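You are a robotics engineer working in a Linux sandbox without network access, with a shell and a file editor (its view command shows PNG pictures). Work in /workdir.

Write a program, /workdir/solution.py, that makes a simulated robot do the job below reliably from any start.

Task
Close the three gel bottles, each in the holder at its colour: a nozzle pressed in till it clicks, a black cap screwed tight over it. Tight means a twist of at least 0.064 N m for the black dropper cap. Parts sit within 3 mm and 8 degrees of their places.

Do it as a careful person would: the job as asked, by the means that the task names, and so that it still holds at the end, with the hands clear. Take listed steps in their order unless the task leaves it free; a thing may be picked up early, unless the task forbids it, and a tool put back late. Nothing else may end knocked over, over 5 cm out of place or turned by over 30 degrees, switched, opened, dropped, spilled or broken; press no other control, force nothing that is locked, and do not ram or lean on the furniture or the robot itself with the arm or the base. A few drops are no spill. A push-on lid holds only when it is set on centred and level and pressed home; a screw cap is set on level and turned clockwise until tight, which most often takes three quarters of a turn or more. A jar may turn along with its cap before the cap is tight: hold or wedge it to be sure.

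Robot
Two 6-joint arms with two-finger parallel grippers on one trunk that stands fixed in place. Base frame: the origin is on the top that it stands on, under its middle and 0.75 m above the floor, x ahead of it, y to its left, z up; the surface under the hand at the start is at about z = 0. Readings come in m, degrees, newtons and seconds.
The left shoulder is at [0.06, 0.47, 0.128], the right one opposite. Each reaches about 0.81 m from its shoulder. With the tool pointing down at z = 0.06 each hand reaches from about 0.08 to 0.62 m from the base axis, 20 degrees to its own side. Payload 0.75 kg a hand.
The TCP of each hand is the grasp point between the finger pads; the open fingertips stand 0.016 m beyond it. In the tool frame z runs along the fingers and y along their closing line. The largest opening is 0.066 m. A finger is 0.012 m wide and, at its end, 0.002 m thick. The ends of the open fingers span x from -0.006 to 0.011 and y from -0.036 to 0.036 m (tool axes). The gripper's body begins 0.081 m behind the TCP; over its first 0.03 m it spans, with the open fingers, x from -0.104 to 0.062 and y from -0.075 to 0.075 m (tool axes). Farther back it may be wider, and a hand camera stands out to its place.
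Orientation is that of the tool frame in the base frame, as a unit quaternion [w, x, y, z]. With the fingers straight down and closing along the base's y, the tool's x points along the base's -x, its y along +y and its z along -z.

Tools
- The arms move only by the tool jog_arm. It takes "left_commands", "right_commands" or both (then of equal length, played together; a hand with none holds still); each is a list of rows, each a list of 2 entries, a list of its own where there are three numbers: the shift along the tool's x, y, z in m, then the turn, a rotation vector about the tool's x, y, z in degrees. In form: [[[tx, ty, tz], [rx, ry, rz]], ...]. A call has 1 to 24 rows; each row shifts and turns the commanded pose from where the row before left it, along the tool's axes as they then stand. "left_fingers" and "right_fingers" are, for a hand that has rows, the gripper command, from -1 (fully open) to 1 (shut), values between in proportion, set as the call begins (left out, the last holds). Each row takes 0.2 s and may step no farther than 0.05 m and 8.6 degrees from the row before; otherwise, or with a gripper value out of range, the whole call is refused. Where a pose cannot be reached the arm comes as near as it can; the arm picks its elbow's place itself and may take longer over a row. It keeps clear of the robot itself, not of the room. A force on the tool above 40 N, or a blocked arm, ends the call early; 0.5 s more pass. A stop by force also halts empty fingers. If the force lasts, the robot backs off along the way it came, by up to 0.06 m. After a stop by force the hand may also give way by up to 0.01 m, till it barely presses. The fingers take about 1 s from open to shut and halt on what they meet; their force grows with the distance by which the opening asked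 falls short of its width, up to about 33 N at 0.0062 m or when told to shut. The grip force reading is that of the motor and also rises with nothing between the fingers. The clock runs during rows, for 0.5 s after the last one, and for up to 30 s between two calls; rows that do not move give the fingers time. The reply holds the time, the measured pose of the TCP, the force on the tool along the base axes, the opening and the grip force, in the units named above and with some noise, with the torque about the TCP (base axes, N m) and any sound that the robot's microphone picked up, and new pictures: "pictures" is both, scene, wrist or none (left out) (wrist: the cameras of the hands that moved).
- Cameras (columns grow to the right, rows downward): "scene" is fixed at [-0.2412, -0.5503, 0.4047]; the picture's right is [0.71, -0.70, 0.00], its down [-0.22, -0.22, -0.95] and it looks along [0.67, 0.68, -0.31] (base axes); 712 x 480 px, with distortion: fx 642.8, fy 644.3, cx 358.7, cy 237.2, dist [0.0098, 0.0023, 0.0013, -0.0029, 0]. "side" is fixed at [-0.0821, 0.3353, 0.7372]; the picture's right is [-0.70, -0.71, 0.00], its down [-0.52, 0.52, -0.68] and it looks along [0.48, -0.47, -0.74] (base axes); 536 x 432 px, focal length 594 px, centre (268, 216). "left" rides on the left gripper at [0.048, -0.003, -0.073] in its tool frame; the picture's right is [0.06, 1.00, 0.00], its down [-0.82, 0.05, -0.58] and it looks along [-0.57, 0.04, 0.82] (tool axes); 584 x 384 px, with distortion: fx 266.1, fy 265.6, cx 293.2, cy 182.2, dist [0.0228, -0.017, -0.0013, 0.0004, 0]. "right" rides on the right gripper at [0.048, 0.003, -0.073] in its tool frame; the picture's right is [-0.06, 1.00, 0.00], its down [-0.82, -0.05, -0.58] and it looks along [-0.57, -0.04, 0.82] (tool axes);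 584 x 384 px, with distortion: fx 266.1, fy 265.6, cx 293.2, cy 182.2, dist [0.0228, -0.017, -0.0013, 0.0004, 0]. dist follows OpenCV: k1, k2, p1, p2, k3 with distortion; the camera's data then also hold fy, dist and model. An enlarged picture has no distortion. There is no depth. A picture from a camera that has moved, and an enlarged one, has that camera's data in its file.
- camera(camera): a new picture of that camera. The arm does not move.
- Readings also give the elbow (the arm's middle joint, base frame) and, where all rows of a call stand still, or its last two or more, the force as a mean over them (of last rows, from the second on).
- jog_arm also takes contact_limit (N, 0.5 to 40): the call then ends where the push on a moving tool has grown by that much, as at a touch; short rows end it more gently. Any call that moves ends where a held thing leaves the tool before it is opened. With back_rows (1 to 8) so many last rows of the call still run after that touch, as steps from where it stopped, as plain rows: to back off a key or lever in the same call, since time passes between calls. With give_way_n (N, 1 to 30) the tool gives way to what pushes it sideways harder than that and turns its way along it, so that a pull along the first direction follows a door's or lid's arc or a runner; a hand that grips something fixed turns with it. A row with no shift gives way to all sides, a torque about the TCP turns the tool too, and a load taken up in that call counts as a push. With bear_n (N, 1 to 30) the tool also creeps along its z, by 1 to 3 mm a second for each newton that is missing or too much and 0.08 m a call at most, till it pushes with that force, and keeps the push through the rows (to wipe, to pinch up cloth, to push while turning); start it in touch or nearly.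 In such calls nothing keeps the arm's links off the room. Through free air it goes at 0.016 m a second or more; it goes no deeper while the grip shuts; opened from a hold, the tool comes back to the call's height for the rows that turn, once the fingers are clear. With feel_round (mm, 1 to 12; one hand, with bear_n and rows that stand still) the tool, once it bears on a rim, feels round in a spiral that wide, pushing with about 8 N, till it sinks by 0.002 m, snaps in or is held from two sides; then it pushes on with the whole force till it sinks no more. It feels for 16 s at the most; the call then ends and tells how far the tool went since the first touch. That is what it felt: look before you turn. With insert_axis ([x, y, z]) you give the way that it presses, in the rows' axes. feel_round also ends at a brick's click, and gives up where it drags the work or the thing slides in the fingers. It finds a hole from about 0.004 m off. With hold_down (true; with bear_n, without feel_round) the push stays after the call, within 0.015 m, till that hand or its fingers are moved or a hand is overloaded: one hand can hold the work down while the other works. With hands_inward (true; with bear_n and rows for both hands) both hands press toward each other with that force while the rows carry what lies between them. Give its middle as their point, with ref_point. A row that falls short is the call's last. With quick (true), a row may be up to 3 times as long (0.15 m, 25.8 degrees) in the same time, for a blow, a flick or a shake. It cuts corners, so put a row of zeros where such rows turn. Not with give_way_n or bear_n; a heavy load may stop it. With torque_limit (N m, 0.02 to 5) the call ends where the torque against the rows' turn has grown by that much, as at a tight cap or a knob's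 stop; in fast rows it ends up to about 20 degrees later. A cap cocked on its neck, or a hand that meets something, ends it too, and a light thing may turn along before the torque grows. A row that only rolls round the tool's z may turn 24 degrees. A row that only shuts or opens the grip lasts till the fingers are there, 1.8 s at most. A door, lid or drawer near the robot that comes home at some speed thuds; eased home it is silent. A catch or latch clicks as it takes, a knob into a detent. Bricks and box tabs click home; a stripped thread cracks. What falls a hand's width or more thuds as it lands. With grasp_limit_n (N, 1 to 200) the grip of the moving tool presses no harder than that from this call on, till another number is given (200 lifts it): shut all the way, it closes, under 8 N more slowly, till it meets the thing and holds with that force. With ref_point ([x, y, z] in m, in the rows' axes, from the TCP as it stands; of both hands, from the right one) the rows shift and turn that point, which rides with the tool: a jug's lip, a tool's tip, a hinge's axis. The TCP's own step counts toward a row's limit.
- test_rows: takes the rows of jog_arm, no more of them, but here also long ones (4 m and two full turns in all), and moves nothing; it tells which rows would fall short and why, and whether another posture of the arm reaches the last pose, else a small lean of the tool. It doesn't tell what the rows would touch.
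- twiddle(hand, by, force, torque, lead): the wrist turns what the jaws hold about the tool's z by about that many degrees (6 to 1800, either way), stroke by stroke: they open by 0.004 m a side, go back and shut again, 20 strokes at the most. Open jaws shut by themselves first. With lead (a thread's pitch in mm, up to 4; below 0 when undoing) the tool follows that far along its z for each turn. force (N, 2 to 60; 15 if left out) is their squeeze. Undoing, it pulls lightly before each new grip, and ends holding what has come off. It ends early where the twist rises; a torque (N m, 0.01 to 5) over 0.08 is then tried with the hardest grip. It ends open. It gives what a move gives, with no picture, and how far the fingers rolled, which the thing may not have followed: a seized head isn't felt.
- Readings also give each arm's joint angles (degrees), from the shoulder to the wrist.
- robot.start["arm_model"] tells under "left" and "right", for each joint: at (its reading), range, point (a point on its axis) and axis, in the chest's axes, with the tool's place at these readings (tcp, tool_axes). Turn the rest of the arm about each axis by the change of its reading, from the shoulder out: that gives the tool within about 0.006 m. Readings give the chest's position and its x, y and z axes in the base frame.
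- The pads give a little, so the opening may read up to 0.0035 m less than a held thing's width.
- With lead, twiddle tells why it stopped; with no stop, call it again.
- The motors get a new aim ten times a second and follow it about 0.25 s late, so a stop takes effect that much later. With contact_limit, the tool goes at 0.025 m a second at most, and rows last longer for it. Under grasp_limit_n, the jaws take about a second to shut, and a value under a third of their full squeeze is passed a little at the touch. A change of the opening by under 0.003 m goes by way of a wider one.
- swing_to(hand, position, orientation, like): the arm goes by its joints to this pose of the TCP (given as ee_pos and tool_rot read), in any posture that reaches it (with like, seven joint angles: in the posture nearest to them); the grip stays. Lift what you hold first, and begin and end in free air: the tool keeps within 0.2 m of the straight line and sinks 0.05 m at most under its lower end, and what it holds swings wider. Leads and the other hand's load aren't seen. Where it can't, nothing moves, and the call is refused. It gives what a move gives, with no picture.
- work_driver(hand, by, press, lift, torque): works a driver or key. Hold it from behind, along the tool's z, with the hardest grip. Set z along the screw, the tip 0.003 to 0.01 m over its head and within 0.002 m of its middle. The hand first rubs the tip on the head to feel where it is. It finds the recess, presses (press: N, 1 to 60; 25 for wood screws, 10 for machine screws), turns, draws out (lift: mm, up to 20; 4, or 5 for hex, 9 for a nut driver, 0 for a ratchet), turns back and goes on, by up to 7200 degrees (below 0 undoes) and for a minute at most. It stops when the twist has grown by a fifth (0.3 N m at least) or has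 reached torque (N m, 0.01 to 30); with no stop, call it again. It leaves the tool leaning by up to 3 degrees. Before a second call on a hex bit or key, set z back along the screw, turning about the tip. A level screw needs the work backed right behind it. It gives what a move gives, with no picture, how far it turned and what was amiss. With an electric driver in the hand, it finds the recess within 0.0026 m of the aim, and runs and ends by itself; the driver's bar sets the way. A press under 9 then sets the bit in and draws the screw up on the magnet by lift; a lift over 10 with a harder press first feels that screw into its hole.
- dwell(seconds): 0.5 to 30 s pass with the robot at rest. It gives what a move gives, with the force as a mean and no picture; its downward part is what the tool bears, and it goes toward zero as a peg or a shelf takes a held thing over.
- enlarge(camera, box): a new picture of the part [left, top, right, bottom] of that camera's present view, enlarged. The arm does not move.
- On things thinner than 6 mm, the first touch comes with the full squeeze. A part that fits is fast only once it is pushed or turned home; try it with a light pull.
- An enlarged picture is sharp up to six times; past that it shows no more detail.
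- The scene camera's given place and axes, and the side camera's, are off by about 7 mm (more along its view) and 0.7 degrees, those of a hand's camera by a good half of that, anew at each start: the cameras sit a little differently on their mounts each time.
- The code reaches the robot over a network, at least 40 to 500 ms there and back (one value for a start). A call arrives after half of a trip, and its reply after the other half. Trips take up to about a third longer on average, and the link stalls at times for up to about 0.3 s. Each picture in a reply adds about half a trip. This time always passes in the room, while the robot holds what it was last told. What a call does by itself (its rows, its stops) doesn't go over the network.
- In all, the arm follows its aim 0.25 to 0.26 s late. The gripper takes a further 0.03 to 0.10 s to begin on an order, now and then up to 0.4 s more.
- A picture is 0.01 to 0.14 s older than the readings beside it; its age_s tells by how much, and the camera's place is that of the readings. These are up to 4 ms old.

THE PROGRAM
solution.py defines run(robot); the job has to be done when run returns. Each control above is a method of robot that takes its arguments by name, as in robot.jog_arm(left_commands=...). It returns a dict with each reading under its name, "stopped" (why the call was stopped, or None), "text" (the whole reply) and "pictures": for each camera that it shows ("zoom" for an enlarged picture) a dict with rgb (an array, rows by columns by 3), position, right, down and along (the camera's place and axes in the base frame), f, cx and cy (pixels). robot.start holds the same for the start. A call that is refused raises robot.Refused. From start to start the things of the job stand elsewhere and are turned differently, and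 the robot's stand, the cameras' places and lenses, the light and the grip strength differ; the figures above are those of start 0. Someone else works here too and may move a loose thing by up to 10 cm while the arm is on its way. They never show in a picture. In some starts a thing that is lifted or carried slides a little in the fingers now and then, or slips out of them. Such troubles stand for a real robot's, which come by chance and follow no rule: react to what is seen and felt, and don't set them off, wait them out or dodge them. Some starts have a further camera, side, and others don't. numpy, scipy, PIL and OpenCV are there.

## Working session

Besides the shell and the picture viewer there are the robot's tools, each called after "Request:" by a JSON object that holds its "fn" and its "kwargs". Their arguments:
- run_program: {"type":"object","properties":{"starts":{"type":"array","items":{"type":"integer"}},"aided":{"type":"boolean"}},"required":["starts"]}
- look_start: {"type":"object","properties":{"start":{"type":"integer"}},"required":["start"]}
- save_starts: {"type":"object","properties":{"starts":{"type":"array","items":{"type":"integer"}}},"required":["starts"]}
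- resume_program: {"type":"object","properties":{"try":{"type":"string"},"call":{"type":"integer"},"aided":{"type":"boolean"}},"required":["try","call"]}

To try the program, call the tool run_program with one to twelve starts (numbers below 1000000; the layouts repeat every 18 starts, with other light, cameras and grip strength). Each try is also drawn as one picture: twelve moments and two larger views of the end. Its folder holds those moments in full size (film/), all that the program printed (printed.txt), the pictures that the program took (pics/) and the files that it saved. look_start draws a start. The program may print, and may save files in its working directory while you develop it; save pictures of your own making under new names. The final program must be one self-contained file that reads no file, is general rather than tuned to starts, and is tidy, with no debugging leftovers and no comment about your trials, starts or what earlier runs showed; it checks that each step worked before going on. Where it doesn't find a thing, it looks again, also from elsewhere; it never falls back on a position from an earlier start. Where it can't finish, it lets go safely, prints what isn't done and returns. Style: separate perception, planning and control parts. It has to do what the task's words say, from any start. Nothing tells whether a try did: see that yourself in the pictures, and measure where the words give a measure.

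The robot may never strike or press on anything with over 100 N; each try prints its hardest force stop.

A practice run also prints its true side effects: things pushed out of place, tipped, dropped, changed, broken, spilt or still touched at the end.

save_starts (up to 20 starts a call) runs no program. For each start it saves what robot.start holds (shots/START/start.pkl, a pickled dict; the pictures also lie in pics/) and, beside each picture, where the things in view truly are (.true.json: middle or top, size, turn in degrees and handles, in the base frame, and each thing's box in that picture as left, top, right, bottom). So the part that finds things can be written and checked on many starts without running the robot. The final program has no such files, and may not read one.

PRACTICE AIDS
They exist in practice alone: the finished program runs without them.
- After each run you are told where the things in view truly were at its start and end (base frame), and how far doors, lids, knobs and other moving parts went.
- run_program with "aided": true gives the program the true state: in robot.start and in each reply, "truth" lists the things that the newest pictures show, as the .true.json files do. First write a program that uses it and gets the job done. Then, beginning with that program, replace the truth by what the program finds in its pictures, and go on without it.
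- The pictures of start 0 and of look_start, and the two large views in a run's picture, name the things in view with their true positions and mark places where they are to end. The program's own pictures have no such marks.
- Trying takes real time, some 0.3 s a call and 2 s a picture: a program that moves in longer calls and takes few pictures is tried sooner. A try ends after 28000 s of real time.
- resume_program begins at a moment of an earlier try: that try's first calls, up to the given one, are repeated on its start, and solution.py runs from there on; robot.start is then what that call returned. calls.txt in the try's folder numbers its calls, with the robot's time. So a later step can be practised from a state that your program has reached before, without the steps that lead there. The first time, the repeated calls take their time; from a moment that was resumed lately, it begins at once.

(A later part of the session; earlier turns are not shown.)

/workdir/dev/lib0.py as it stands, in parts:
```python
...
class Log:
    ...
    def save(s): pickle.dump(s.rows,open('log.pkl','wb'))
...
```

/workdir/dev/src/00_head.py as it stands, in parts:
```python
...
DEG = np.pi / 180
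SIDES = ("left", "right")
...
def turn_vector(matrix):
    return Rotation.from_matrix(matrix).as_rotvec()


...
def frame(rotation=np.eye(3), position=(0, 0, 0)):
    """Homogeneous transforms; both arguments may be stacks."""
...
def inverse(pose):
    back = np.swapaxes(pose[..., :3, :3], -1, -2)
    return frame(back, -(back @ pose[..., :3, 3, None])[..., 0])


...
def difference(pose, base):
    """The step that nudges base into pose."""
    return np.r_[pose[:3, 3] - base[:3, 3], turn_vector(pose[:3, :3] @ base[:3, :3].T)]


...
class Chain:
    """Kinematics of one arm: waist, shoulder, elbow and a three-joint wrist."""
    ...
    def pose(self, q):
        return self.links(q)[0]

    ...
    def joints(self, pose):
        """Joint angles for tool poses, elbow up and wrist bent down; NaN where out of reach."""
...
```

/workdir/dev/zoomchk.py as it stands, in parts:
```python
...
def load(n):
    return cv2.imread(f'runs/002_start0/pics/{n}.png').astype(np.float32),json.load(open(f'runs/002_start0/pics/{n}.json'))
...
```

```bash
cd /workdir && cat dev/lib0.py dev/vis0.py dev/lay.py
```

```text
import numpy as np, pickle, time
from scipy.spatial.transform import Rotation as Rot
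def rv(v): return Rot.from_rotvec(v).as_matrix()
def lg(R): return Rot.from_matrix(R).as_rotvec()
def q2R(q): return Rot.from_quat([q[1],q[2],q[3],q[0]]).as_matrix()
DOWN=np.diag([-1.,1,-1])
def Rz(d): return rv([0,0,np.radians(d)])
def Ry(d): return rv([0,np.radians(d),0])
def Rx(d): return rv([np.radians(d),0,0])
class Log:
    def __init__(s,robot): s.robot=robot; s.rows=[('start',{},robot.start)]; s.last=robot.start
    def __call__(s,name,tag=None,**kw):
        r=getattr(s.robot,name)(**kw)
        s.rows.append((name,dict(kw,tag=tag),r))
        if 'clock' in r: s.last=r
        return r
    def save(s): pickle.dump(s.rows,open('log.pkl','wb'))
class Arm:
    def __init__(s,log,side):
        s.log=log; s.side=side; s.R,s.p=s.read()
    def read(s):
        r=s.log.last
        return q2R(r[s.side+'_tool_rot']),np.array(r[s.side+'_ee_pos'])
    def rows(s,R,p,step=0.03,astep=7):
        w=lg(s.R.T@R); d=p-s.p
        n=int(max(1,np.ceil(np.linalg.norm(d)/step),np.ceil(np.degrees(np.linalg.norm(w))/astep)))
        out=[]
        for i in range(n):
            Ri=s.R@rv(w*i/n)
            out.append([(Ri.T@d/n).tolist(),np.degrees(w/n).tolist()])
        return out
    def go(s,R,p,step=0.03,astep=7,hold=0,tag=None,**kw):
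        p=np.array(p,float)
        rows=s.rows(R,p,step,astep)+[[[0,0,0],[0,0,0]]]*hold
        while rows:
            k=dict(kw)
            if len(rows)>24: k.pop('pictures',None)
            r=s.log('jog_arm',tag=(tag,R,p),**{s.side+'_commands':rows[:24]},**k); rows=rows[24:]
            if r['stopped']: print('STOP',r['stopped']); s.R,s.p=s.read(); return r
        s.R,s.p=R,p
        return r
    def err(s):
        R,p=s.read()
        return np.round((p-s.p)*1000,1),np.round(np.degrees(lg(R@s.R.T)),2)
import sys; sys.path.insert(0,'/workdir/dev')
from lib0 import *
from fk1 import Kin
import cv2
class View:
    def __init__(s,pic):
        s.rgb=pic['rgb']; s.R=Rot.from_matrix(np.array([pic['right'],pic['down'],pic['along']]).T).as_matrix(); s.t=np.array(pic['position'],float)
        s.f=np.array([pic['f'],pic.get('fy',pic['f'])]); s.c=np.array([pic['cx'],pic['cy']])-0.5; s.k=np.array(pic.get('dist',np.zeros(5)))
        s.im=cv2.GaussianBlur(s.rgb.astype(np.float32),(0,0),0.7)
    def proj(s,X,R=None,t=None):
        R=s.R if R is None else R; t=s.t if t is None else t
        Y=(X-t)@R; z=np.maximum(Y[...,2],1e-3); x=Y[...,0]/z; y=Y[...,1]/z; r2=np.minimum(x*x+y*y,2.2)
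        k=s.k; d=1+k[0]*r2+k[1]*r2*r2
        return np.stack([x*d+2*k[2]*x*y+k[3]*(r2+2*x*x),y*d+k[2]*(r2+2*y*y)+2*k[3]*x*y],-1)*s.f+s.c
    def sample(s,uv): return cv2.remap(s.im,uv[...,0].astype(np.float32),uv[...,1].astype(np.float32),cv2.INTER_LINEAR,borderMode=cv2.BORDER_REPLICATE)
def seg(a,b,step):
    a=np.array(a,float);b=np.array(b,float); n=max(2,int(np.linalg.norm(b-a)/step)); u=(np.arange(n)+.5)/n
    return a+u[:,None]*(b-a),np.tile((b-a)/np.linalg.norm(b-a),(n,1))
def rect(cx,cy,w,h,z,step):
    c=[(cx-w/2,cy-h/2,z),(cx+w/2,cy-h/2,z),(cx+w/2,cy+h/2,z),(cx-w/2,cy+h/2,z)]
    return [seg(c[i],c[(i+1)%4],step) for i in range(4)]
def circ(cx,cy,r,z,n):
    a=np.arange(n)*2*np.pi/n
    return np.stack([cx+r*np.cos(a),cy+r*np.sin(a),z+0*a],1),np.stack([-np.sin(a),np.cos(a),0*a],1)
def cat(L): return np.vstack([l[0] for l in L]),np.vstack([l[1] for l in L]),np.concatenate([[i]*len(l[0]) for i,l in enumerate(L)])
def holder_model():
    L=rect(0,0,.192,.064,0,.004)
    for x in (-.062,0,.062): L+=rect(x,.0037,.0363,.0363,0,.004)+[circ(x,-.0234,.0065,0,14)]
    return cat(L)
def board_model(): return cat(rect(0,0,.5,.26,0,.006))
def normals(v,X,T,R,t):
    p=v.proj(X,R,t); d=v.proj(X+T*1e-4,R,t)-p; d/=np.linalg.norm(d,axis=1)[:,None]+1e-12
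    return p,np.stack([d[:,1],-d[:,0]],1)
def search(v,p,n,r,free):
    s=np.arange(-r,r+.01,.5); P=v.sample(p[:,None]+s[None,:,None]*n[:,None])
    g=np.linalg.norm(P[:,2:]-P[:,:-2],axis=2); s=s[1:-1]
    pk=(g[:,1:-1]>=g[:,:-2])&(g[:,1:-1]>g[:,2:])
    sc=np.where(pk,np.sqrt(g[:,1:-1])*np.exp(-.5*(s[1:-1]/(r*.6))**2),0); j=sc.argmax(1)+1; i=np.arange(len(p))
    a,b,c=g[i,j-1],g[i,j],g[i,j+1]; off=s[j]+.25*(a-c)/np.minimum(a-2*b+c,-1e-6)
    h,w=v.rgb.shape[:2]; ok=(sc.max(1)>0)&(b>5)&(p[:,0]>3)&(p[:,0]<w-4)&(p[:,1]>3)&(p[:,1]<h-4)
    ok&=free[np.clip(p[:,1],0,h-1).astype(int),np.clip(p[:,0],0,w-1).astype(int)]
    return np.where(ok,off,0),ok*np.minimum(1,b/15)
def coarse(v,p,n,free,win):
    gx=cv2.Sobel(v.im,cv2.CV_32F,1,0)/8; gy=cv2.Sobel(v.im,cv2.CV_32F,0,1)/8
    M=[]
    for k in range(8):
        a=k*np.pi/8; g=np.linalg.norm(gx*np.cos(a)+gy*np.sin(a),axis=2); o=np.linalg.norm(-gx*np.sin(a)+gy*np.cos(a),axis=2)
        m=np.clip((g-1.5*o-1)/8,0,1)*free; M.append(np.pad(cv2.GaussianBlur(cv2.dilate(m.astype(np.float32),np.ones((3,3))),(0,0),1.2),win+1))
    return M
def finger_free(views):
    m=np.median([v.rgb.max(2) for v in views],0); mx=np.percentile([v.rgb.max(2) for v in views],90,axis=0)
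    return ~(cv2.dilate((mx<105).astype(np.uint8),np.ones((7,7)))>0)
def fit_cam(v,X,T,R,t,free,radii=(8,6,4,3,2.5,2,2),w0=None):
    R0,t0=R,t
    for r in radii:
        p,n=normals(v,X,T,R,t); off,w=search(v,p,n,r,free); q=p+off[:,None]*n
        if w0 is not None: w=w*w0
        for it in range(4):
            p=v.proj(X,R,t); e=((p-q)*n).sum(1); J=np.zeros((len(X),6))
            for k in range(3):
                d=np.eye(3)[k]*1e-4
                J[:,k]=((v.proj(X,rv(d)@R,t)-p)*n).sum(1)/1e-4; J[:,3+k]=((v.proj(X,R,t+d)-p)*n).sum(1)/1e-4
            ww=w/(1+(e/(r/5))**2)**1.5/.4**2; Pr=np.diag([1/.1**2]*3+[1/.015**2]*3); H=J.T@(J*ww[:,None])
            x=-np.linalg.solve(H+Pr,J.T@(ww*e)+Pr@np.r_[lg(R@R0.T),t-t0]); R=rv(x[:3])@R; t=t+x[3:]
    return R,t,H,e,w,q,n
import json,glob,pickle,numpy as np,cv2
for s in range(18):
    th={}
    for f in sorted(glob.glob(f'shots/{s}/pics/*.true.json')):
        for t in json.load(open(f))['things']:
            th[(t['name'],tuple(t['centre']))]=t
    st=pickle.load(open(f'shots/{s}/start.pkl','rb'))
    print('==',s,list(st['pictures']),st['left_ee_pos'],st['right_ee_pos'],st['pictures']['scene']['position'], st['arm_model']['left']['point'][0], st['chest position'])
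    for k in sorted(th):
        t=th[k]; print('   ',t['name'],t['centre'],{k:v for k,v in t.items() if k not in ('name','centre','box','size')})
```

Request:
{"fn": "run_program", "kwargs": {"starts": [120,121,122,123,124,125], "aided": true}}

```text
start 120: the program ran to its end; ended at 73 s after 21 calls; force stops 0; side effects: none; picture: runs/007_start120/film.png
truly, at the start (base frame, m): bottle holder middle [0.256, 0.049, 0.022], turned 85.0 degrees; green gel bottle middle [0.404, 0.155, 0.047], turned -43.0 degrees; red gel bottle middle [0.189, 0.22, 0.047], turned 15.0 degrees; blue gel bottle middle [0.309, 0.315, 0.022], turned -178.0 degrees; dropper nozzle middle [0.339, 0.073, 0.025], turned -167.0 degrees; dropper nozzle middle [0.406, 0.025, 0.025], turned 153.0 degrees; dropper nozzle middle [0.348, -0.078, 0.025], turned 72.0 degrees; black dropper cap middle [0.214, -0.165, 0.031], turned -78.0 degrees; black dropper cap middle [0.324, -0.209, 0.031], turned 4.0 degrees; black dropper cap middle [0.375, -0.124, 0.031], turned -47.0 degrees; grey project board middle [0.293, 0.021, 0.011], turned -88.0 degrees; leaflet middle [0.549, 0.014, 0.133], turned -90.0 degrees
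truly, at the end (base frame, m): bottle holder middle [0.256, 0.049, 0.022], turned 85.0 degrees; green gel bottle middle [0.404, 0.155, 0.047], turned -43.0 degrees; red gel bottle middle [0.189, 0.22, 0.047], turned 15.0 degrees; blue gel bottle middle [0.309, 0.315, 0.022], turned -178.0 degrees; dropper nozzle middle [0.339, 0.073, 0.025], turned -167.0 degrees; dropper nozzle middle [0.406, 0.025, 0.025], turned 153.0 degrees; dropper nozzle middle [0.348, -0.078, 0.025], turned 72.0 degrees; black dropper cap middle [0.214, -0.165, 0.031], turned -78.0 degrees; black dropper cap middle [0.324, -0.209, 0.031], turned 4.0 degrees; black dropper cap middle [0.375, -0.124, 0.031], turned -47.0 degrees; blue painting t-shirt middle [0.322, -0.677, 0.044]

start 121: the program ran to its end; ended at 71 s after 21 calls; force stops 0; side effects: none; picture: runs/007_start121/film.png
truly, at the start (base frame, m): bottle holder middle [0.156, 0.0, 0.022], turned -90.0 degrees; green gel bottle middle [0.327, 0.099, 0.047], turned -150.0 degrees; red gel bottle middle [0.091, 0.181, 0.047], turned -50.0 degrees; blue gel bottle middle [0.217, 0.238, 0.047], turned -16.0 degrees; dropper nozzle middle [0.32, 0.041, 0.025], turned 31.0 degrees; dropper nozzle middle [0.318, -0.011, 0.025], turned 100.0 degrees; dropper nozzle middle [0.238, -0.042, 0.025], turned 36.0 degrees; black dropper cap middle [0.175, -0.161, 0.031], turned -136.0 degrees; black dropper cap middle [0.205, -0.205, 0.031], turned -90.0 degrees; black dropper cap middle [0.359, -0.153, 0.019], turned 132.0 degrees; leaflet middle [0.47, 0.0, 0.133], turned -90.0 degrees; grey project board middle [0.205, 0.0, 0.011], turned -90.0 degrees
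truly, at the end (base frame, m): bottle holder middle [0.156, 0.0, 0.022], turned -90.0 degrees; green gel bottle middle [0.327, 0.099, 0.047], turned -150.0 degrees; red gel bottle middle [0.091, 0.181, 0.047], turned -50.0 degrees; blue gel bottle middle [0.217, 0.238, 0.047], turned -16.0 degrees; dropper nozzle middle [0.32, 0.041, 0.025], turned 31.0 degrees; dropper nozzle middle [0.318, -0.011, 0.025], turned 100.0 degrees; dropper nozzle middle [0.238, -0.042, 0.025], turned 36.0 degrees; black dropper cap middle [0.175, -0.161, 0.031], turned -136.0 degrees; black dropper cap middle [0.205, -0.205, 0.031], turned -90.0 degrees; black dropper cap middle [0.359, -0.153, 0.019], turned 132.0 degrees; blue painting t-shirt middle [0.222, -0.677, 0.044]

start 122: the program ran to its end; ended at 72 s after 21 calls; force stops 0; side effects: none; picture: runs/007_start122/film.png
truly, at the start (base frame, m): bottle holder middle [0.19, -0.079, 0.022], turned -151.0 degrees; green gel bottle middle [0.345, 0.044, 0.047], turned -109.0 degrees; red gel bottle middle [0.21, 0.074, 0.047], turned 7.0 degrees; blue gel bottle middle [0.248, 0.173, 0.047], turned 80.0 degrees; dropper nozzle middle [0.376, -0.038, 0.025], turned 138.0 degrees; dropper nozzle middle [0.331, -0.063, 0.028], turned -86.0 degrees; dropper nozzle middle [0.36, -0.095, 0.025], turned 79.0 degrees; black dropper cap middle [0.251, -0.203, 0.031], turned 37.0 degrees; black dropper cap middle [0.293, -0.266, 0.031], turned -92.0 degrees; black dropper cap middle [0.354, -0.246, 0.031], turned -68.0 degrees; leaflet middle [0.525, -0.038, 0.133], turned -92.0 degrees; grey project board middle [0.251, -0.069, 0.011], turned -86.0 degrees; blue painting t-shirt middle [0.272, -0.727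, 0.044]
truly, at the end (base frame, m): bottle holder middle [0.19, -0.079, 0.022], turned -151.0 degrees; green gel bottle middle [0.345, 0.044, 0.047], turned -109.0 degrees; red gel bottle middle [0.21, 0.074, 0.047], turned 7.0 degrees; blue gel bottle middle [0.248, 0.173, 0.047], turned 80.0 degrees; dropper nozzle middle [0.376, -0.038, 0.025], turned 138.0 degrees; dropper nozzle middle [0.331, -0.063, 0.028], turned -86.0 degrees; dropper nozzle middle [0.36, -0.095, 0.025], turned 79.0 degrees; black dropper cap middle [0.251, -0.203, 0.031], turned 37.0 degrees; black dropper cap middle [0.293, -0.266, 0.031], turned -92.0 degrees; black dropper cap middle [0.354, -0.246, 0.031], turned -68.0 degrees; blue painting t-shirt middle [0.272, -0.727, 0.044]; grey project board middle [0.251, -0.069, 0.011], turned -86.0 degrees

start 123: the program ran to its end; ended at 68 s after 21 calls; force stops 0; side effects: none; picture: runs/007_start123/film.png
truly, at the start (base frame, m): bottle holder middle [0.179, 0.019, 0.022], turned -90.0 degrees; green gel bottle middle [0.36, 0.11, 0.047], turned -108.0 degrees; red gel bottle middle [0.163, 0.167, 0.047], turned 36.0 degrees; blue gel bottle middle [0.226, 0.236, 0.047], turned 81.0 degrees; dropper nozzle middle [0.285, 0.084, 0.025], turned 8.0 degrees; dropper nozzle middle [0.368, 0.019, 0.025], turned -57.0 degrees; dropper nozzle middle [0.326, -0.089, 0.025], turned 90.0 degrees; black dropper cap middle [0.151, -0.144, 0.031], turned -24.0 degrees; black dropper cap middle [0.259, -0.272, 0.012], turned -178.0 degrees; black dropper cap middle [0.309, -0.152, 0.031], turned 168.0 degrees; leaflet middle [0.525, -0.002, 0.133], turned -89.0 degrees; grey project board middle [0.249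, 0.005, 0.011], turned -85.0 degrees
truly, at the end (base frame, m): bottle holder middle [0.179, 0.019, 0.022], turned -90.0 degrees; green gel bottle middle [0.36, 0.11, 0.047], turned -108.0 degrees; red gel bottle middle [0.163, 0.167, 0.047], turned 36.0 degrees; blue gel bottle middle [0.226, 0.236, 0.047], turned 81.0 degrees; dropper nozzle middle [0.285, 0.084, 0.025], turned 8.0 degrees; dropper nozzle middle [0.368, 0.019, 0.025], turned -57.0 degrees; dropper nozzle middle [0.326, -0.089, 0.025], turned 90.0 degrees; black dropper cap middle [0.151, -0.144, 0.031], turned -24.0 degrees; black dropper cap middle [0.259, -0.272, 0.012], turned -178.0 degrees; black dropper cap middle [0.309, -0.152, 0.031], turned 168.0 degrees; blue painting t-shirt middle [0.272, -0.677, 0.044]

start 124: the program ran to its end; ended at 76 s after 21 calls; force stops 0; side effects: none; picture: runs/007_start124/film.png
truly, at the start (base frame, m): bottle holder middle [0.202, -0.006, 0.022], turned -126.0 degrees; green gel bottle middle [0.404, 0.123, 0.047], turned 14.0 degrees; red gel bottle middle [0.257, 0.147, 0.047], turned -20.0 degrees; blue gel bottle middle [0.309, 0.224, 0.047], turned 12.0 degrees; dropper nozzle middle [0.331, 0.101, 0.025], turned -137.0 degrees; dropper nozzle middle [0.444, 0.009, 0.016], turned -18.0 degrees; dropper nozzle middle [0.363, -0.089, 0.025], turned -99.0 degrees; black dropper cap middle [0.251, -0.182, 0.031], turned 119.0 degrees; black dropper cap middle [0.268, -0.31, 0.022], turned -15.0 degrees; black dropper cap middle [0.457, -0.137, 0.013], turned -95.0 degrees; grey project board middle [0.305, 0.0, 0.011], turned -90.0 degrees; leaflet middle [0.572, -0.01, 0.133], turned -89.0 degrees
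truly, at the end (base frame, m): bottle holder middle [0.202, -0.006, 0.022], turned -126.0 degrees; green gel bottle middle [0.404, 0.123, 0.047], turned 14.0 degrees; red gel bottle middle [0.257, 0.147, 0.047], turned -20.0 degrees; blue gel bottle middle [0.309, 0.224, 0.047], turned 12.0 degrees; dropper nozzle middle [0.331, 0.101, 0.025], turned -137.0 degrees; dropper nozzle middle [0.444, 0.009, 0.016], turned -18.0 degrees; dropper nozzle middle [0.363, -0.089, 0.025], turned -99.0 degrees; black dropper cap middle [0.251, -0.182, 0.031], turned 119.0 degrees; black dropper cap middle [0.268, -0.31, 0.022], turned -15.0 degrees; black dropper cap middle [0.457, -0.137, 0.013], turned -95.0 degrees; blue painting t-shirt middle [0.322, -0.677, 0.044]

start 125: the program ran to its end; ended at 75 s after 21 calls; force stops 0; side effects: none; picture: runs/007_start125/film.png
truly, at the start (base frame, m): bottle holder middle [0.26, 0.014, 0.022], turned -91.0 degrees; green gel bottle middle [0.415, 0.175, 0.047], turned 147.0 degrees; red gel bottle middle [0.197, 0.143, 0.047], turned -90.0 degrees; blue gel bottle middle [0.323, 0.217, 0.047], turned -91.0 degrees; dropper nozzle middle [0.435, 0.105, 0.025], turned 91.0 degrees; dropper nozzle middle [0.437, 0.04, 0.025], turned -166.0 degrees; dropper nozzle middle [0.335, -0.042, 0.025], turned -175.0 degrees; black dropper cap middle [0.107, -0.094, 0.022], turned -45.0 degrees; black dropper cap middle [0.305, -0.192, 0.031], turned -91.0 degrees; black dropper cap middle [0.336, -0.121, 0.031], turned -158.0 degrees; grey project board middle [0.309, 0.013, 0.011], turned -91.0 degrees; leaflet middle [0.565, -0.046, 0.133], turned -91.0 degrees
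truly, at the end (base frame, m): bottle holder middle [0.26, 0.014, 0.022], turned -91.0 degrees; green gel bottle middle [0.415, 0.175, 0.047], turned 147.0 degrees; red gel bottle middle [0.197, 0.143, 0.047], turned -90.0 degrees; blue gel bottle middle [0.323, 0.217, 0.047], turned -91.0 degrees; dropper nozzle middle [0.435, 0.105, 0.025], turned 91.0 degrees; dropper nozzle middle [0.437, 0.04, 0.025], turned -166.0 degrees; dropper nozzle middle [0.335, -0.042, 0.025], turned -175.0 degrees; black dropper cap middle [0.107, -0.094, 0.022], turned -45.0 degrees; black dropper cap middle [0.305, -0.192, 0.031], turned -91.0 degrees; black dropper cap middle [0.336, -0.121, 0.031], turned -158.0 degrees; blue painting t-shirt middle [0.322, -0.677, 0.044]
```

```bash
cd /workdir && ls runs/006_start108 runs/006_start108/pics | head -60; cat runs/006_start108/calls.txt | head -5; python3 - <<'E'
import pickle
L=pickle.load(open('runs/006_start108/log.pkl','rb'))
print(L[0][2]['truth'])
print(L[4][2]['text'][:3000])
E
```

```text
runs/006_start108:
calls.txt
film
film.png
log.pkl
pics
printed.txt
solution.py

runs/006_start108/pics:
000_left.json
000_left.png
000_right.json
000_right.png
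000_scene.json
000_scene.png
000_side.json
000_side.png
004_left.json
004_left.png
005_left.json
005_left.png
006_left.json
006_left.png
008_left.json
008_left.png
009_left.json
009_left.png
013_left.json
013_left.png
014_left.json
014_left.png
017_right.json
017_right.png
019_right.json
019_right.png
020_right.json
020_right.png
021_right.json
021_right.png
023_right.json
023_right.png
026_right.json
026_right.png
027_right.json
027_right.png
030_scene.json
030_scene.png
1 3.2 s jog_arm
2 5.5 s jog_arm
3 7.5 s jog_arm
4 9.6 s jog_arm
5 11.8 s jog_arm
[{'name': 'bottle holder', 'centre': [0.302, -0.047, 0.022], 'size': [0.192, 0.064, 0.026], 'yaw': -96.0, 'tilt': 0, 'foot_top_z': [0.009, 0.035]}, {'name': 'green gel bottle', 'centre': [0.389, 0.071, 0.047], 'size': [0.034, 0.034, 0.076], 'yaw': 20.0, 'tilt': 0, 'foot_top_z': [0.009, 0.085]}, {'name': 'red gel bottle', 'centre': [0.318, 0.141, 0.047], 'size': [0.034, 0.034, 0.076], 'yaw': -158.0, 'tilt': 0, 'foot_top_z': [0.009, 0.085]}, {'name': 'blue gel bottle', 'centre': [0.381, 0.152, 0.047], 'size': [0.034, 0.034, 0.076], 'yaw': -96.0, 'tilt': 0, 'foot_top_z': [0.009, 0.085]}, {'name': 'dropper nozzle', 'centre': [0.471, 0.026, 0.016], 'size': [0.018, 0.018, 0.032], 'yaw': 146.0, 'tilt': 102, 'foot_top_z': [0.001, 0.032]}, {'name': 'dropper nozzle', 'centre': [0.474, -0.1, 0.025], 'size': [0.018, 0.018, 0.032], 'yaw': 145.0, 'tilt': 0, 'foot_top_z': [0.009, 0.041]}, {'name': 'dropper nozzle', 'centre': [0.37, -0.111, 0.025], 'size': [0.018, 0.018, 0.032], 'yaw': -101.0, 'tilt': 0, 'foot_top_z': [0.009, 0.041]}, {'name': 'black dropper cap', 'centre': [0.186, -0.124, 0.012], 'size': [0.026, 0.025, 0.043], 'yaw': 88.0, 'tilt': 90, 'foot_top_z': [-0.005, 0.03]}, {'name': 'black dropper cap', 'centre': [0.309, -0.248, 0.031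], 'size': [0.026, 0.025, 0.043], 'yaw': 177.0, 'tilt': 0, 'foot_top_z': [0.009, 0.052]}, {'name': 'black dropper cap', 'centre': [0.439, -0.197, 0.031], 'size': [0.026, 0.025, 0.043], 'yaw': -1.0, 'tilt': 0, 'foot_top_z': [0.009, 0.052]}, {'name': 'grey project board', 'centre': [0.351, -0.051, 0.011], 'size': [0.5, 0.26, 0.021], 'yaw': -96.0, 'tilt': 0, 'foot_top_z': [0.0, 0.021]}, {'name': 'leaflet', 'centre': [0.62, -0.05, 0.133], 'size': [0.42, 0.193, 0.265], 'yaw': -90.0, 'tilt': 0, 'foot_top_z': [0.0, 0.265]}]
clock: 9.6
left_ee_pos: [0.3076, 0.112, 0.2311]
left_tool_rot: [0.001, 0.086, 0.996, -0.004]
left_force: [-6.5, 8.4, -5.5]
left_mean force: [-5.66, 7.45, -5.06]
left_wrist_torque: [-0.26, -0.08, -0.01]
left_opening: 0.0657
left_grasp_force: 0.0
left_joint angles: [55.2, 15.1, 0.0, 69.5, 0.2, 95.1, 45.3]
left_elbow: [0.1359, 0.3573, 0.4036]
right_ee_pos: [0.2408, -0.3997, 0.2601]
right_tool_rot: [0.004, 0.002, 1.0, 0.003]
right_force: [3.9, 1.4, 3.0]
right_mean force: [3.37, 1.45, 2.57]
right_wrist_torque: [0.0, -0.08, -0.02]
right_opening: 0.066
right_grasp_force: 0.1
right_joint angles: [21.0, -31.2, 0.0, 112.7, 0.2, 98.0, 21.2]
right_elbow: [-0.036, -0.5079, 0.4163]
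left joints allow a turn about the tool's z of: [220.0, -130.0]
chest position: [0.0001, 0.0002, 0.1278]
chest axes: [[1.0, 0.0, 0.0], [0.0, 1.0, 0.0], [0.0, 0.0, 1.0]]
```

```bash
cd /workdir && cat > dev/mont2.py <<'E'
import sys,pickle,numpy as np,cv2
# montage of all hand pictures in a log
L=pickle.load(open(sys.argv[1],'rb')); cols=int(sys.argv[3]); w=int(sys.argv[4])
ims=[]
for n,k,r in L[1:]:
    for c,p in r.get('pictures',{}).items():
        if c in('left','right','zoom'): ims.append(cv2.resize(p['rgb'],(w,w*384//584),interpolation=cv2.INTER_AREA))
while len(ims)%cols: ims.append(ims[0]*0)
cv2.imwrite(sys.argv[2],np.vstack([np.hstack(ims[i:i+cols]) for i in range(0,len(ims),cols)])[...,::-1])
E
python3 dev/mont2.py runs/006_start108/log.pkl dev/m.png 3 584
```

```text
(no output)
```

View /workdir/dev/m.png

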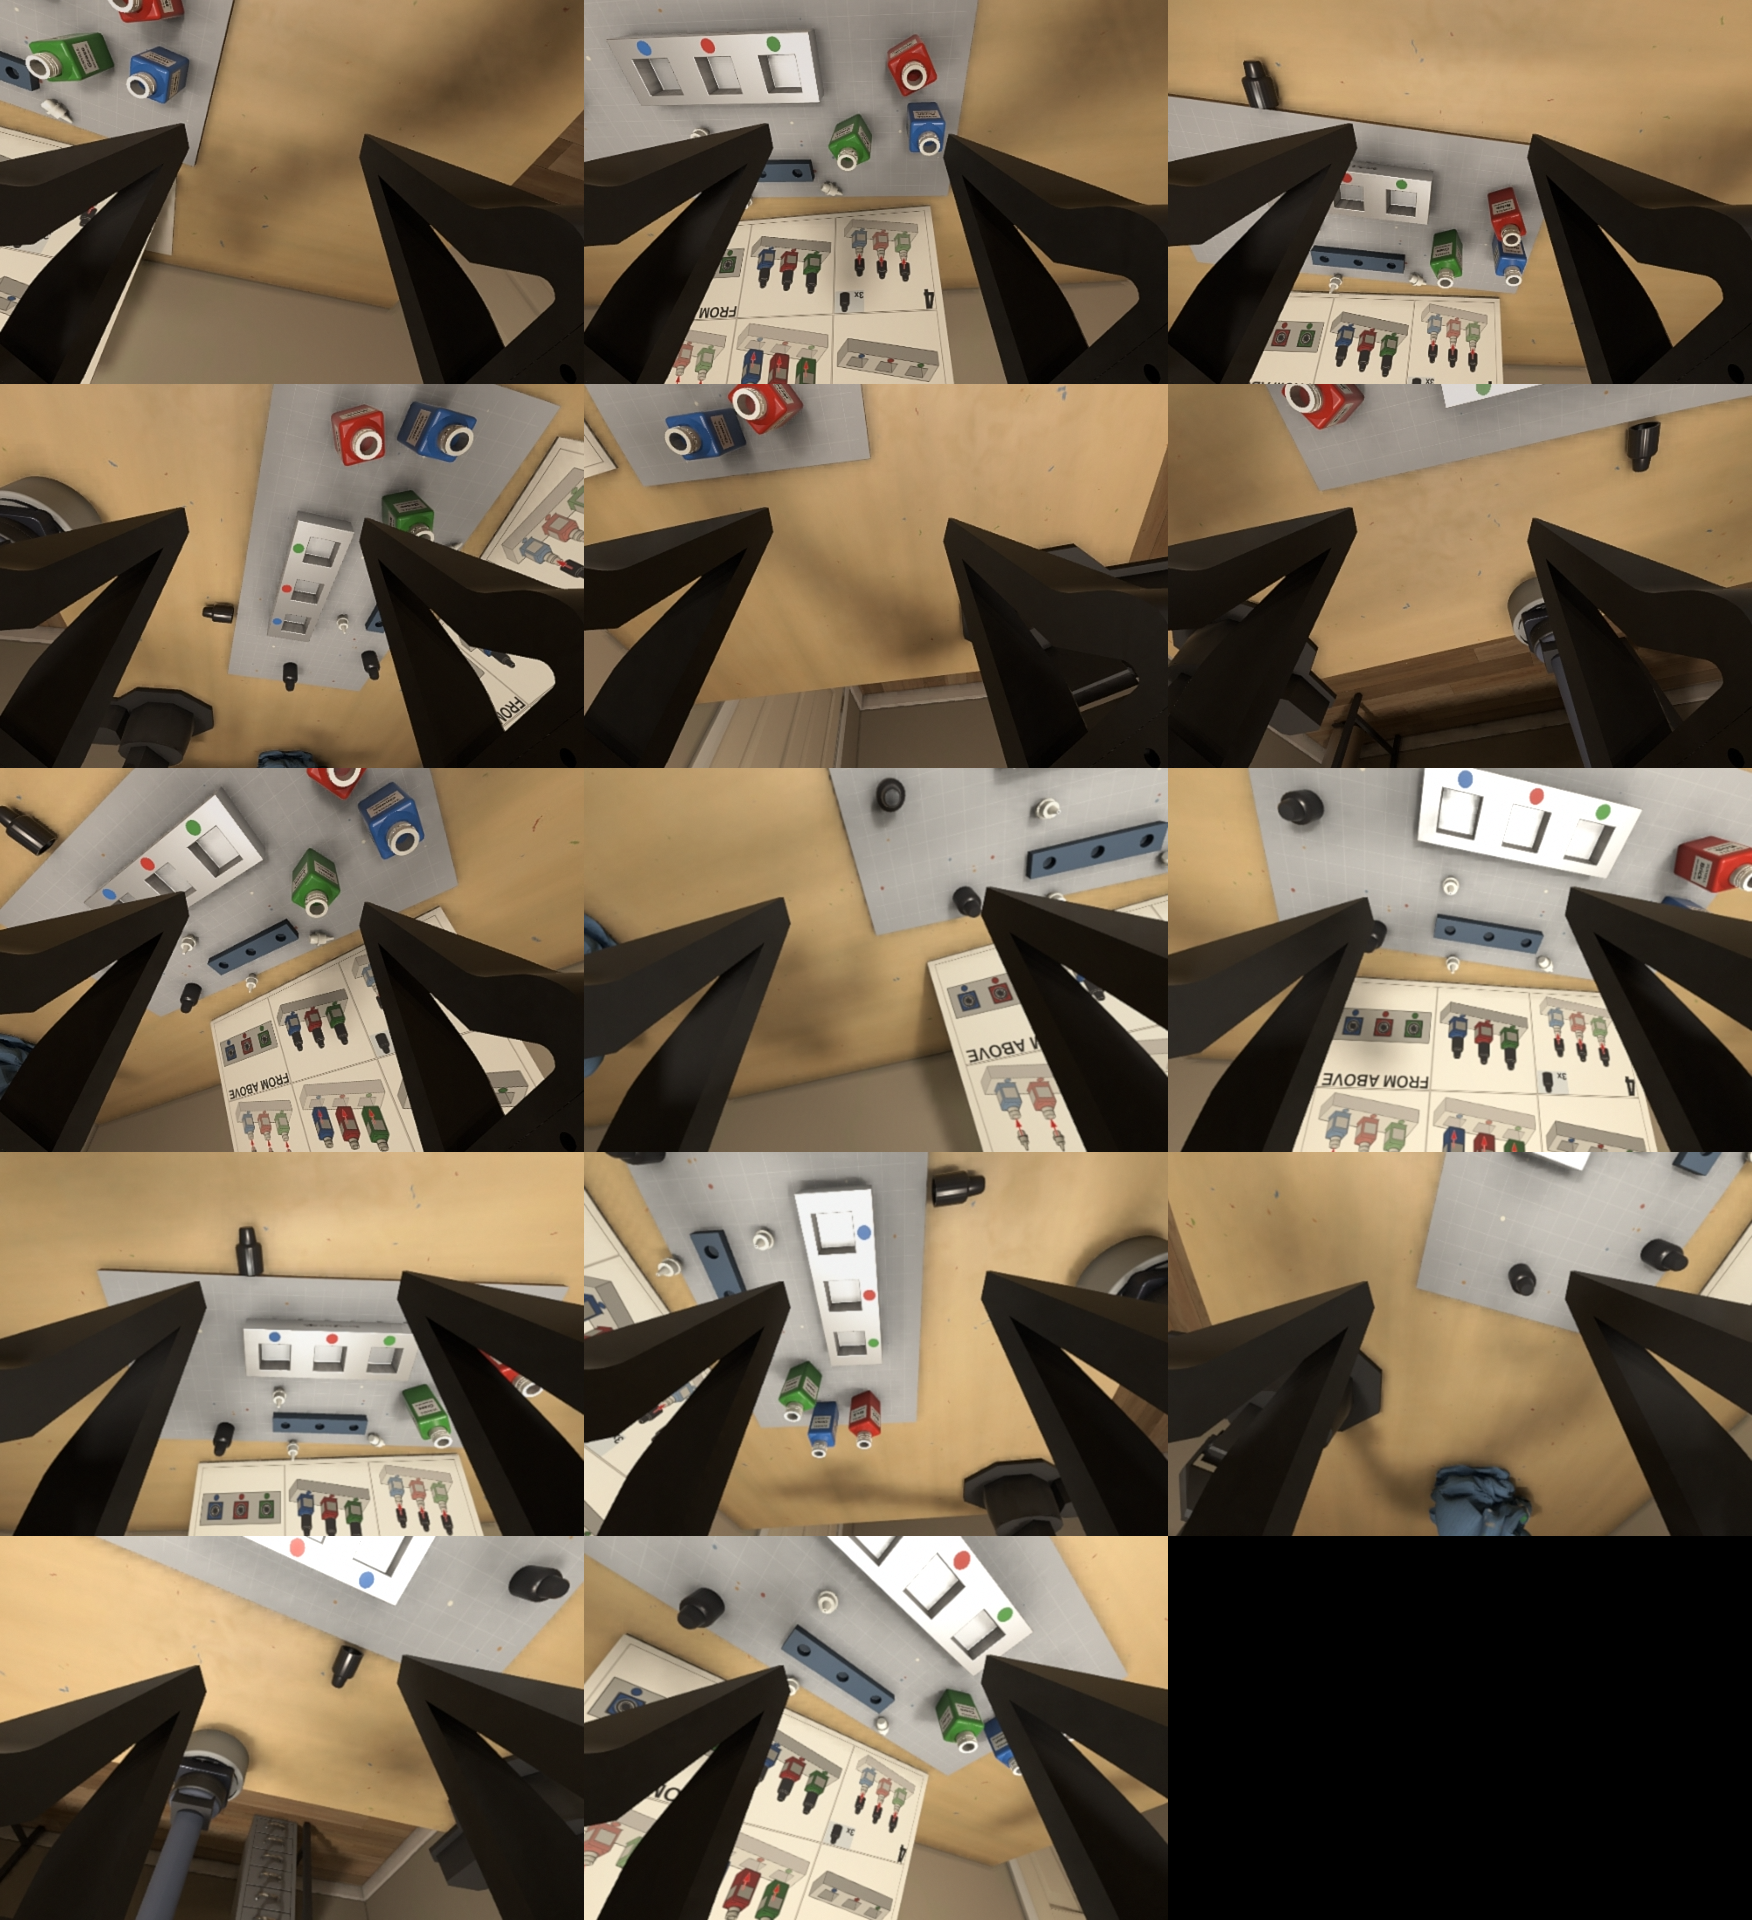

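```bash
cd /workdir && cat > dev/fr2.py <<'E'
import pickle,glob
exec(open('/workdir/dev/src/00_head.py').read())
np.set_printoptions(precision=2,suppress=True,linewidth=170)
def read(c,r,s):
    q=np.array(r[s+'_joint angles'])[Chain.JOINTS]*DEG
    w=r[s+'_tool_rot']; P=frame(Rotation.from_quat(w[1:]+w[:1]).as_matrix(),r[s+'_ee_pos'])
    return q,c.joints(P)
rows=[]
for k,f in enumerate(sorted(glob.glob('runs/00[67]_*/log.pkl'))):
    L=pickle.load(open(f,'rb')); C={s:Chain(L[0][2],s) for s in SIDES}
    prev={s:read(C[s],L[0][2],s)[0] for s in SIDES}; i={s:0 for s in SIDES}
    for n,kw,r in L[1:]:
        if kw.get('tag'):
            s,q=kw['tag']; a,b=read(C[s],r,s)
            rows.append((k,s=='right',i[s],*((q-prev[s])/DEG),*((a-q)/DEG),*((b-a)/DEG),*(q/DEG))); prev[s]=q; i[s]+=1
R=np.array(rows); np.save('dev/fr2.npy',R)
print('pose-ik minus reading',R[:,15:21].mean(0),R[:,15:21].std(0))
for s in (0,1):
  for i in range(9):
    m=(R[:,1]==s)&(R[:,2]==i)
    print(s,i,'dq',R[m,3:9].mean(0).round(0),'err',R[m,9:15].mean(0),'sd',R[m,9:15].std(0))
for k in range(6):
    m=(R[:,0]==k)&(R[:,1]==0)
    print(k); print(R[m,9:15].T)
E
timeout 200 python3 dev/fr2.py
```

```text
pose-ik minus reading [ 0.01 -0.01  0.01 -0.02 -0.01  0.06] [0.05 0.06 0.08 0.06 0.08 0.07]
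0 0 dq [-27. -45.  44.  -0.   0. -27.] err [-0.3   0.01  0.01  0.39 -0.27 -0.25] sd [0.24 0.19 0.18 0.16 0.24 0.27]
0 1 dq [ 15.  27. -20.   0.  -7.  30.] err [-0.17 -0.75  0.91  0.31 -0.11 -0.27] sd [0.21 0.28 0.34 0.17 0.27 0.25]
0 2 dq [ 19.  20. -25.   0.   4.  -6.] err [ 0.08 -0.43  0.38  0.02 -0.11  0.19] sd [0.2  0.25 0.36 0.21 0.27 0.21]
0 3 dq [17. -6. 11.  5. -3. 27.] err [ 0.18  0.88 -0.2  -0.65  0.05 -0.  ] sd [0.17 0.29 0.41 0.16 0.29 0.17]
0 4 dq [-12.  -3.   4.  -5.  -2. -98.] err [ 0.21  0.8  -0.29 -0.16  0.15  0.32] sd [0.13 0.18 0.22 0.16 0.17 0.21]
0 5 dq [ -3. -13.  14.   0.  -1. 157.] err [ 0.33  0.41 -0.14 -0.17 -0.12  0.02] sd [0.15 0.13 0.19 0.18 0.15 0.16]
0 6 dq [   9.   25.  -31.    0.    6. -266.] err [ 0.03 -0.48  0.56 -0.38 -0.25  0.22] sd [0.11 0.25 0.34 0.17 0.28 0.17]
0 7 dq [ -9.  -6.  11.  -2. -13. 151.] err [ 0.2   0.96 -0.23 -0.11  0.14 -0.23] sd [0.13 0.16 0.21 0.2  0.19 0.19]
0 8 dq [-35. -44.  36.   2.  16.   5.] err [-0.41 -0.22  0.22  0.41 -0.57 -0.65] sd [0.41 0.25 0.18 0.24 0.24 0.36]
1 0 dq [-28. -46.  46.  -0.  -1. -27.] err [-0.46 -0.1   0.03  0.45 -0.15 -0.37] sd [0.24 0.15 0.24 0.18 0.26 0.25]
1 1 dq [ 15.  27. -20.   0.  -7.  30.] err [-0.28 -0.67  0.85  0.35 -0.07 -0.33] sd [0.22 0.3  0.34 0.22 0.23 0.28]
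1 2 dq [ 19.  20. -25.   0.   4.  -6.] err [ 0.04 -0.61  0.75  0.02 -0.31  0.19] sd [0.15 0.36 0.49 0.18 0.28 0.18]
1 3 dq [17. -6. 11.  5. -3. 27.] err [ 0.16  0.83 -0.07 -0.59 -0.07 -0.04] sd [0.16 0.32 0.36 0.17 0.23 0.2 ]
1 4 dq [-12.  -3.   4.  -5.  -2. -98.] err [ 0.24  0.78 -0.19 -0.19  0.09  0.39] sd [0.08 0.24 0.25 0.17 0.17 0.18]
1 5 dq [ -3. -13.  14.   0.  -1. 157.] err [ 0.24  0.43 -0.12 -0.14 -0.17 -0.09] sd [0.11 0.21 0.23 0.17 0.17 0.2 ]
1 6 dq [   9.   25.  -31.    0.    6. -266.] err [-0.05 -0.39  0.46 -0.33 -0.18  0.23] sd [0.08 0.22 0.24 0.17 0.18 0.14]
1 7 dq [ -9.  -6.  11.  -2. -13. 151.] err [ 0.17  0.92 -0.19 -0.04  0.07 -0.19] sd [0.1  0.22 0.19 0.21 0.16 0.2 ]
1 8 dq [-35. -44.  36.   2.  16.   5.] err [-0.5  -0.19  0.18  0.46 -0.56 -0.7 ] sd [0.47 0.19 0.15 0.2  0.16 0.42]
0
[[-0.2  -0.15 -0.03  0.39  0.26  0.18  0.06  0.23 -0.8 ]
 [-0.39 -0.87 -0.9   0.75  0.51  0.21 -0.75  0.79 -0.59]
 [ 0.26  0.97  1.26 -0.19  0.02 -0.14  0.78 -0.16  0.36]
 [ 0.6   0.3   0.2  -0.66  0.    0.   -0.4   0.    0.6 ]
 [-0.18 -0.09 -0.65  0.09 -0.03 -0.26 -0.53  0.16 -0.68]
 [-0.1  -0.35  0.07  0.23  0.46  0.18  0.26 -0.31 -0.9 ]]
1
[[-0.02  0.09  0.29  0.21  0.08  0.11  0.08  0.25 -0.52]
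 [ 0.01 -0.57 -0.67  1.28  0.83  0.53 -0.31  0.91 -0.49]
 [ 0.03  0.72  0.67 -0.67 -0.36 -0.3   0.39 -0.14  0.43]
 [ 0.4   0.2   0.1  -0.76 -0.1   0.   -0.5  -0.1   0.4 ]
 [-0.34  0.15 -0.2   0.14  0.32 -0.22 -0.17  0.22 -0.64]
 [ 0.08 -0.01  0.49 -0.05 -0.02 -0.19  0.28 -0.29 -0.62]]
2
[[ 0.05 -0.42  0.39  0.1   0.27  0.3   0.07  0.04 -0.25]
 [ 0.2  -1.38 -0.39  0.96  0.82  0.51 -0.43  1.    0.1 ]
 [-0.08  1.52  0.28  0.04 -0.25 -0.5   0.5  -0.63  0.32]
 [ 0.4   0.4   0.   -0.66 -0.2  -0.2  -0.4  -0.1   0.4 ]
 [-0.42 -0.04 -0.1  -0.35  0.03  0.29 -0.08  0.22 -1.22]
 [-0.05 -0.82  0.69 -0.05  0.27  0.    0.47 -0.3  -0.55]]
3
[[-0.38 -0.34 -0.02  0.2   0.17  0.09 -0.13  0.13 -0.18]
 [-0.01 -0.89 -0.21  0.94  0.8   0.29 -0.55  0.98 -0.11]
 [-0.07  0.93  0.01 -0.13 -0.22  0.02  0.64 -0.2   0.13]
 [ 0.6   0.4   0.1  -0.66 -0.1   0.   -0.3  -0.1   0.4 ]
 [-0.22 -0.14  0.19  0.14  0.12 -0.21 -0.38  0.31 -0.62]
 [-0.58 -0.64 -0.02  0.04  0.37 -0.01 -0.03 -0.21 -0.58]]
4
[[-0.09  0.15 -0.13  0.18  0.35  0.28  0.16  0.32 -0.29]
 [ 0.22 -0.47 -0.28  1.15  1.21  0.5  -0.13  1.3   0.12]
 [-0.23  0.77  0.13 -0.49 -0.58 -0.14  0.16 -0.36  0.17]
 [ 0.2   0.   -0.1  -0.66 -0.4  -0.4  -0.6  -0.4   0.2 ]
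 [-0.19 -0.1   0.15  0.29  0.17 -0.27  0.17  0.16 -0.59]
 [-0.09  0.05 -0.03 -0.17  0.45 -0.02  0.56 -0.02 -0.69]]
5
[[-0.61 -0.16 -0.04  0.18  0.25  0.47  0.15  0.32  0.09]
 [-0.18 -1.08 -0.4   1.04  0.8   0.3  -0.55  0.99 -0.18]
 [-0.    1.11  0.59 -0.34 -0.24  0.1   0.82 -0.32 -0.  ]
 [ 0.2   0.3  -0.1  -0.86 -0.2  -0.4  -0.4  -0.3   0.  ]
 [-0.41 -0.13  0.01  0.15  0.23 -0.3  -0.47  0.12 -0.21]
 [-0.61 -0.26  0.26  0.03  0.45  0.37  0.25 -0.42 -0.21]]
```

```bash
cd /workdir && cat runs/006_start108/pics/005_left.json; echo; python3 - <<'E'
import pickle
exec(open('/workdir/dev/src/00_head.py').read())
np.set_printoptions(precision=3,suppress=True,linewidth=170)
for st in (108,109,110):
  L=pickle.load(open(f'runs/006_start{st}/log.pkl','rb'))
  c=Chain(L[0][2],'left')
  for n,k,r in L:
    p=r.get('pictures',{}).get('left')
    if p:
        w=r['left_tool_rot']; P=frame(Rotation.from_quat(w[1:]+w[:1]).as_matrix(),r['left_ee_pos'])
        Cm=frame(np.array([p['right'],p['down'],p['along']]).T,p['position'])
        M=inverse(P)@Cm
        q=np.array(r['left_joint angles'])[Chain.JOINTS]*DEG
        print(M[:3,3]*1000,turn_vector(M[:3,:3])/DEG, difference(P,c.pose(q))*np.r_[[1000]*3,[1/DEG]*3],p.get('age_s'))
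  print({k:v for k,v in p.items() if k!='rgb'})
E
```

```text
{"position": [0.2602, 0.1176, 0.3046], "right": [0.1123, 0.9937, -0.0069], "down": [0.8127, -0.0878, 0.576], "along": [0.5718, -0.0702, -0.8174], "f": 266.1, "cx": 293.2, "cy": 182.2, "fy": 265.6, "dist": [0.0228, -0.017, -0.0013, 0.0004, 0], "model": "radial", "age_s": 0.035}
[ 47.478  -2.557 -73.564] [-27.953 -26.39   83.694] [-0.125 -0.392  0.6    0.003 -0.143  0.07 ] 0.041
[ 47.827  -2.922 -73.553] [-28.151 -26.408  83.699] [ 0.316 -0.212  0.667 -0.114 -0.109  0.027] 0.035
[ 47.461  -3.182 -73.605] [-28.082 -26.362  83.658] [-0.264 -0.25   0.778 -0.107 -0.067  0.049] 0.035
[ 47.916  -3.147 -73.355] [-28.103 -26.435  83.737] [ 0.256 -0.011  0.521 -0.041  0.012  0.123] 0.035
[ 47.482  -2.99  -73.646] [-28.129 -26.427  83.644] [ 0.523 -0.168  0.31  -0.038  0.009  0.068] 0.029
[ 48.071  -2.995 -73.237] [-28.115 -26.505  83.666] [ 0.066 -0.039  0.115  0.076  0.041  0.046] 0.034
[ 47.652  -2.703 -73.308] [-28.103 -26.505  83.618] [ 0.199 -0.032  0.388 -0.038  0.046  0.068] 0.053
[ 47.165  -2.942 -73.05 ] [-28.087 -26.484  83.678] [ 0.14  -0.264  0.716 -0.033  0.007  0.079] 0.035Traceback (most recent call last):
  File "<stdin>", line 15, in <module>
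AttributeError: 'NoneType' object has no attribute 'items'
```

```bash
cd /workdir && python3 - <<'E'
import pickle,glob,numpy as np,cv2
ims=[]
for i,f in enumerate(sorted(glob.glob('runs/00[67]_*/log.pkl'))):
    L=pickle.load(open(f,'rb')); s='left' if i%2 else 'right'
    ps=[r['pictures'][s] for n,k,r in L[1:] if s in r.get('pictures',{})]
    ims.append(cv2.resize(ps[2]['rgb'],(438,288),interpolation=cv2.INTER_AREA))
ims+=[ims[0]*0]*2
cv2.imwrite('dev/m.png',np.vstack([np.hstack(ims[i:i+4]) for i in range(0,20,4)])[...,::-1])
E
```

```text
(no output)
```

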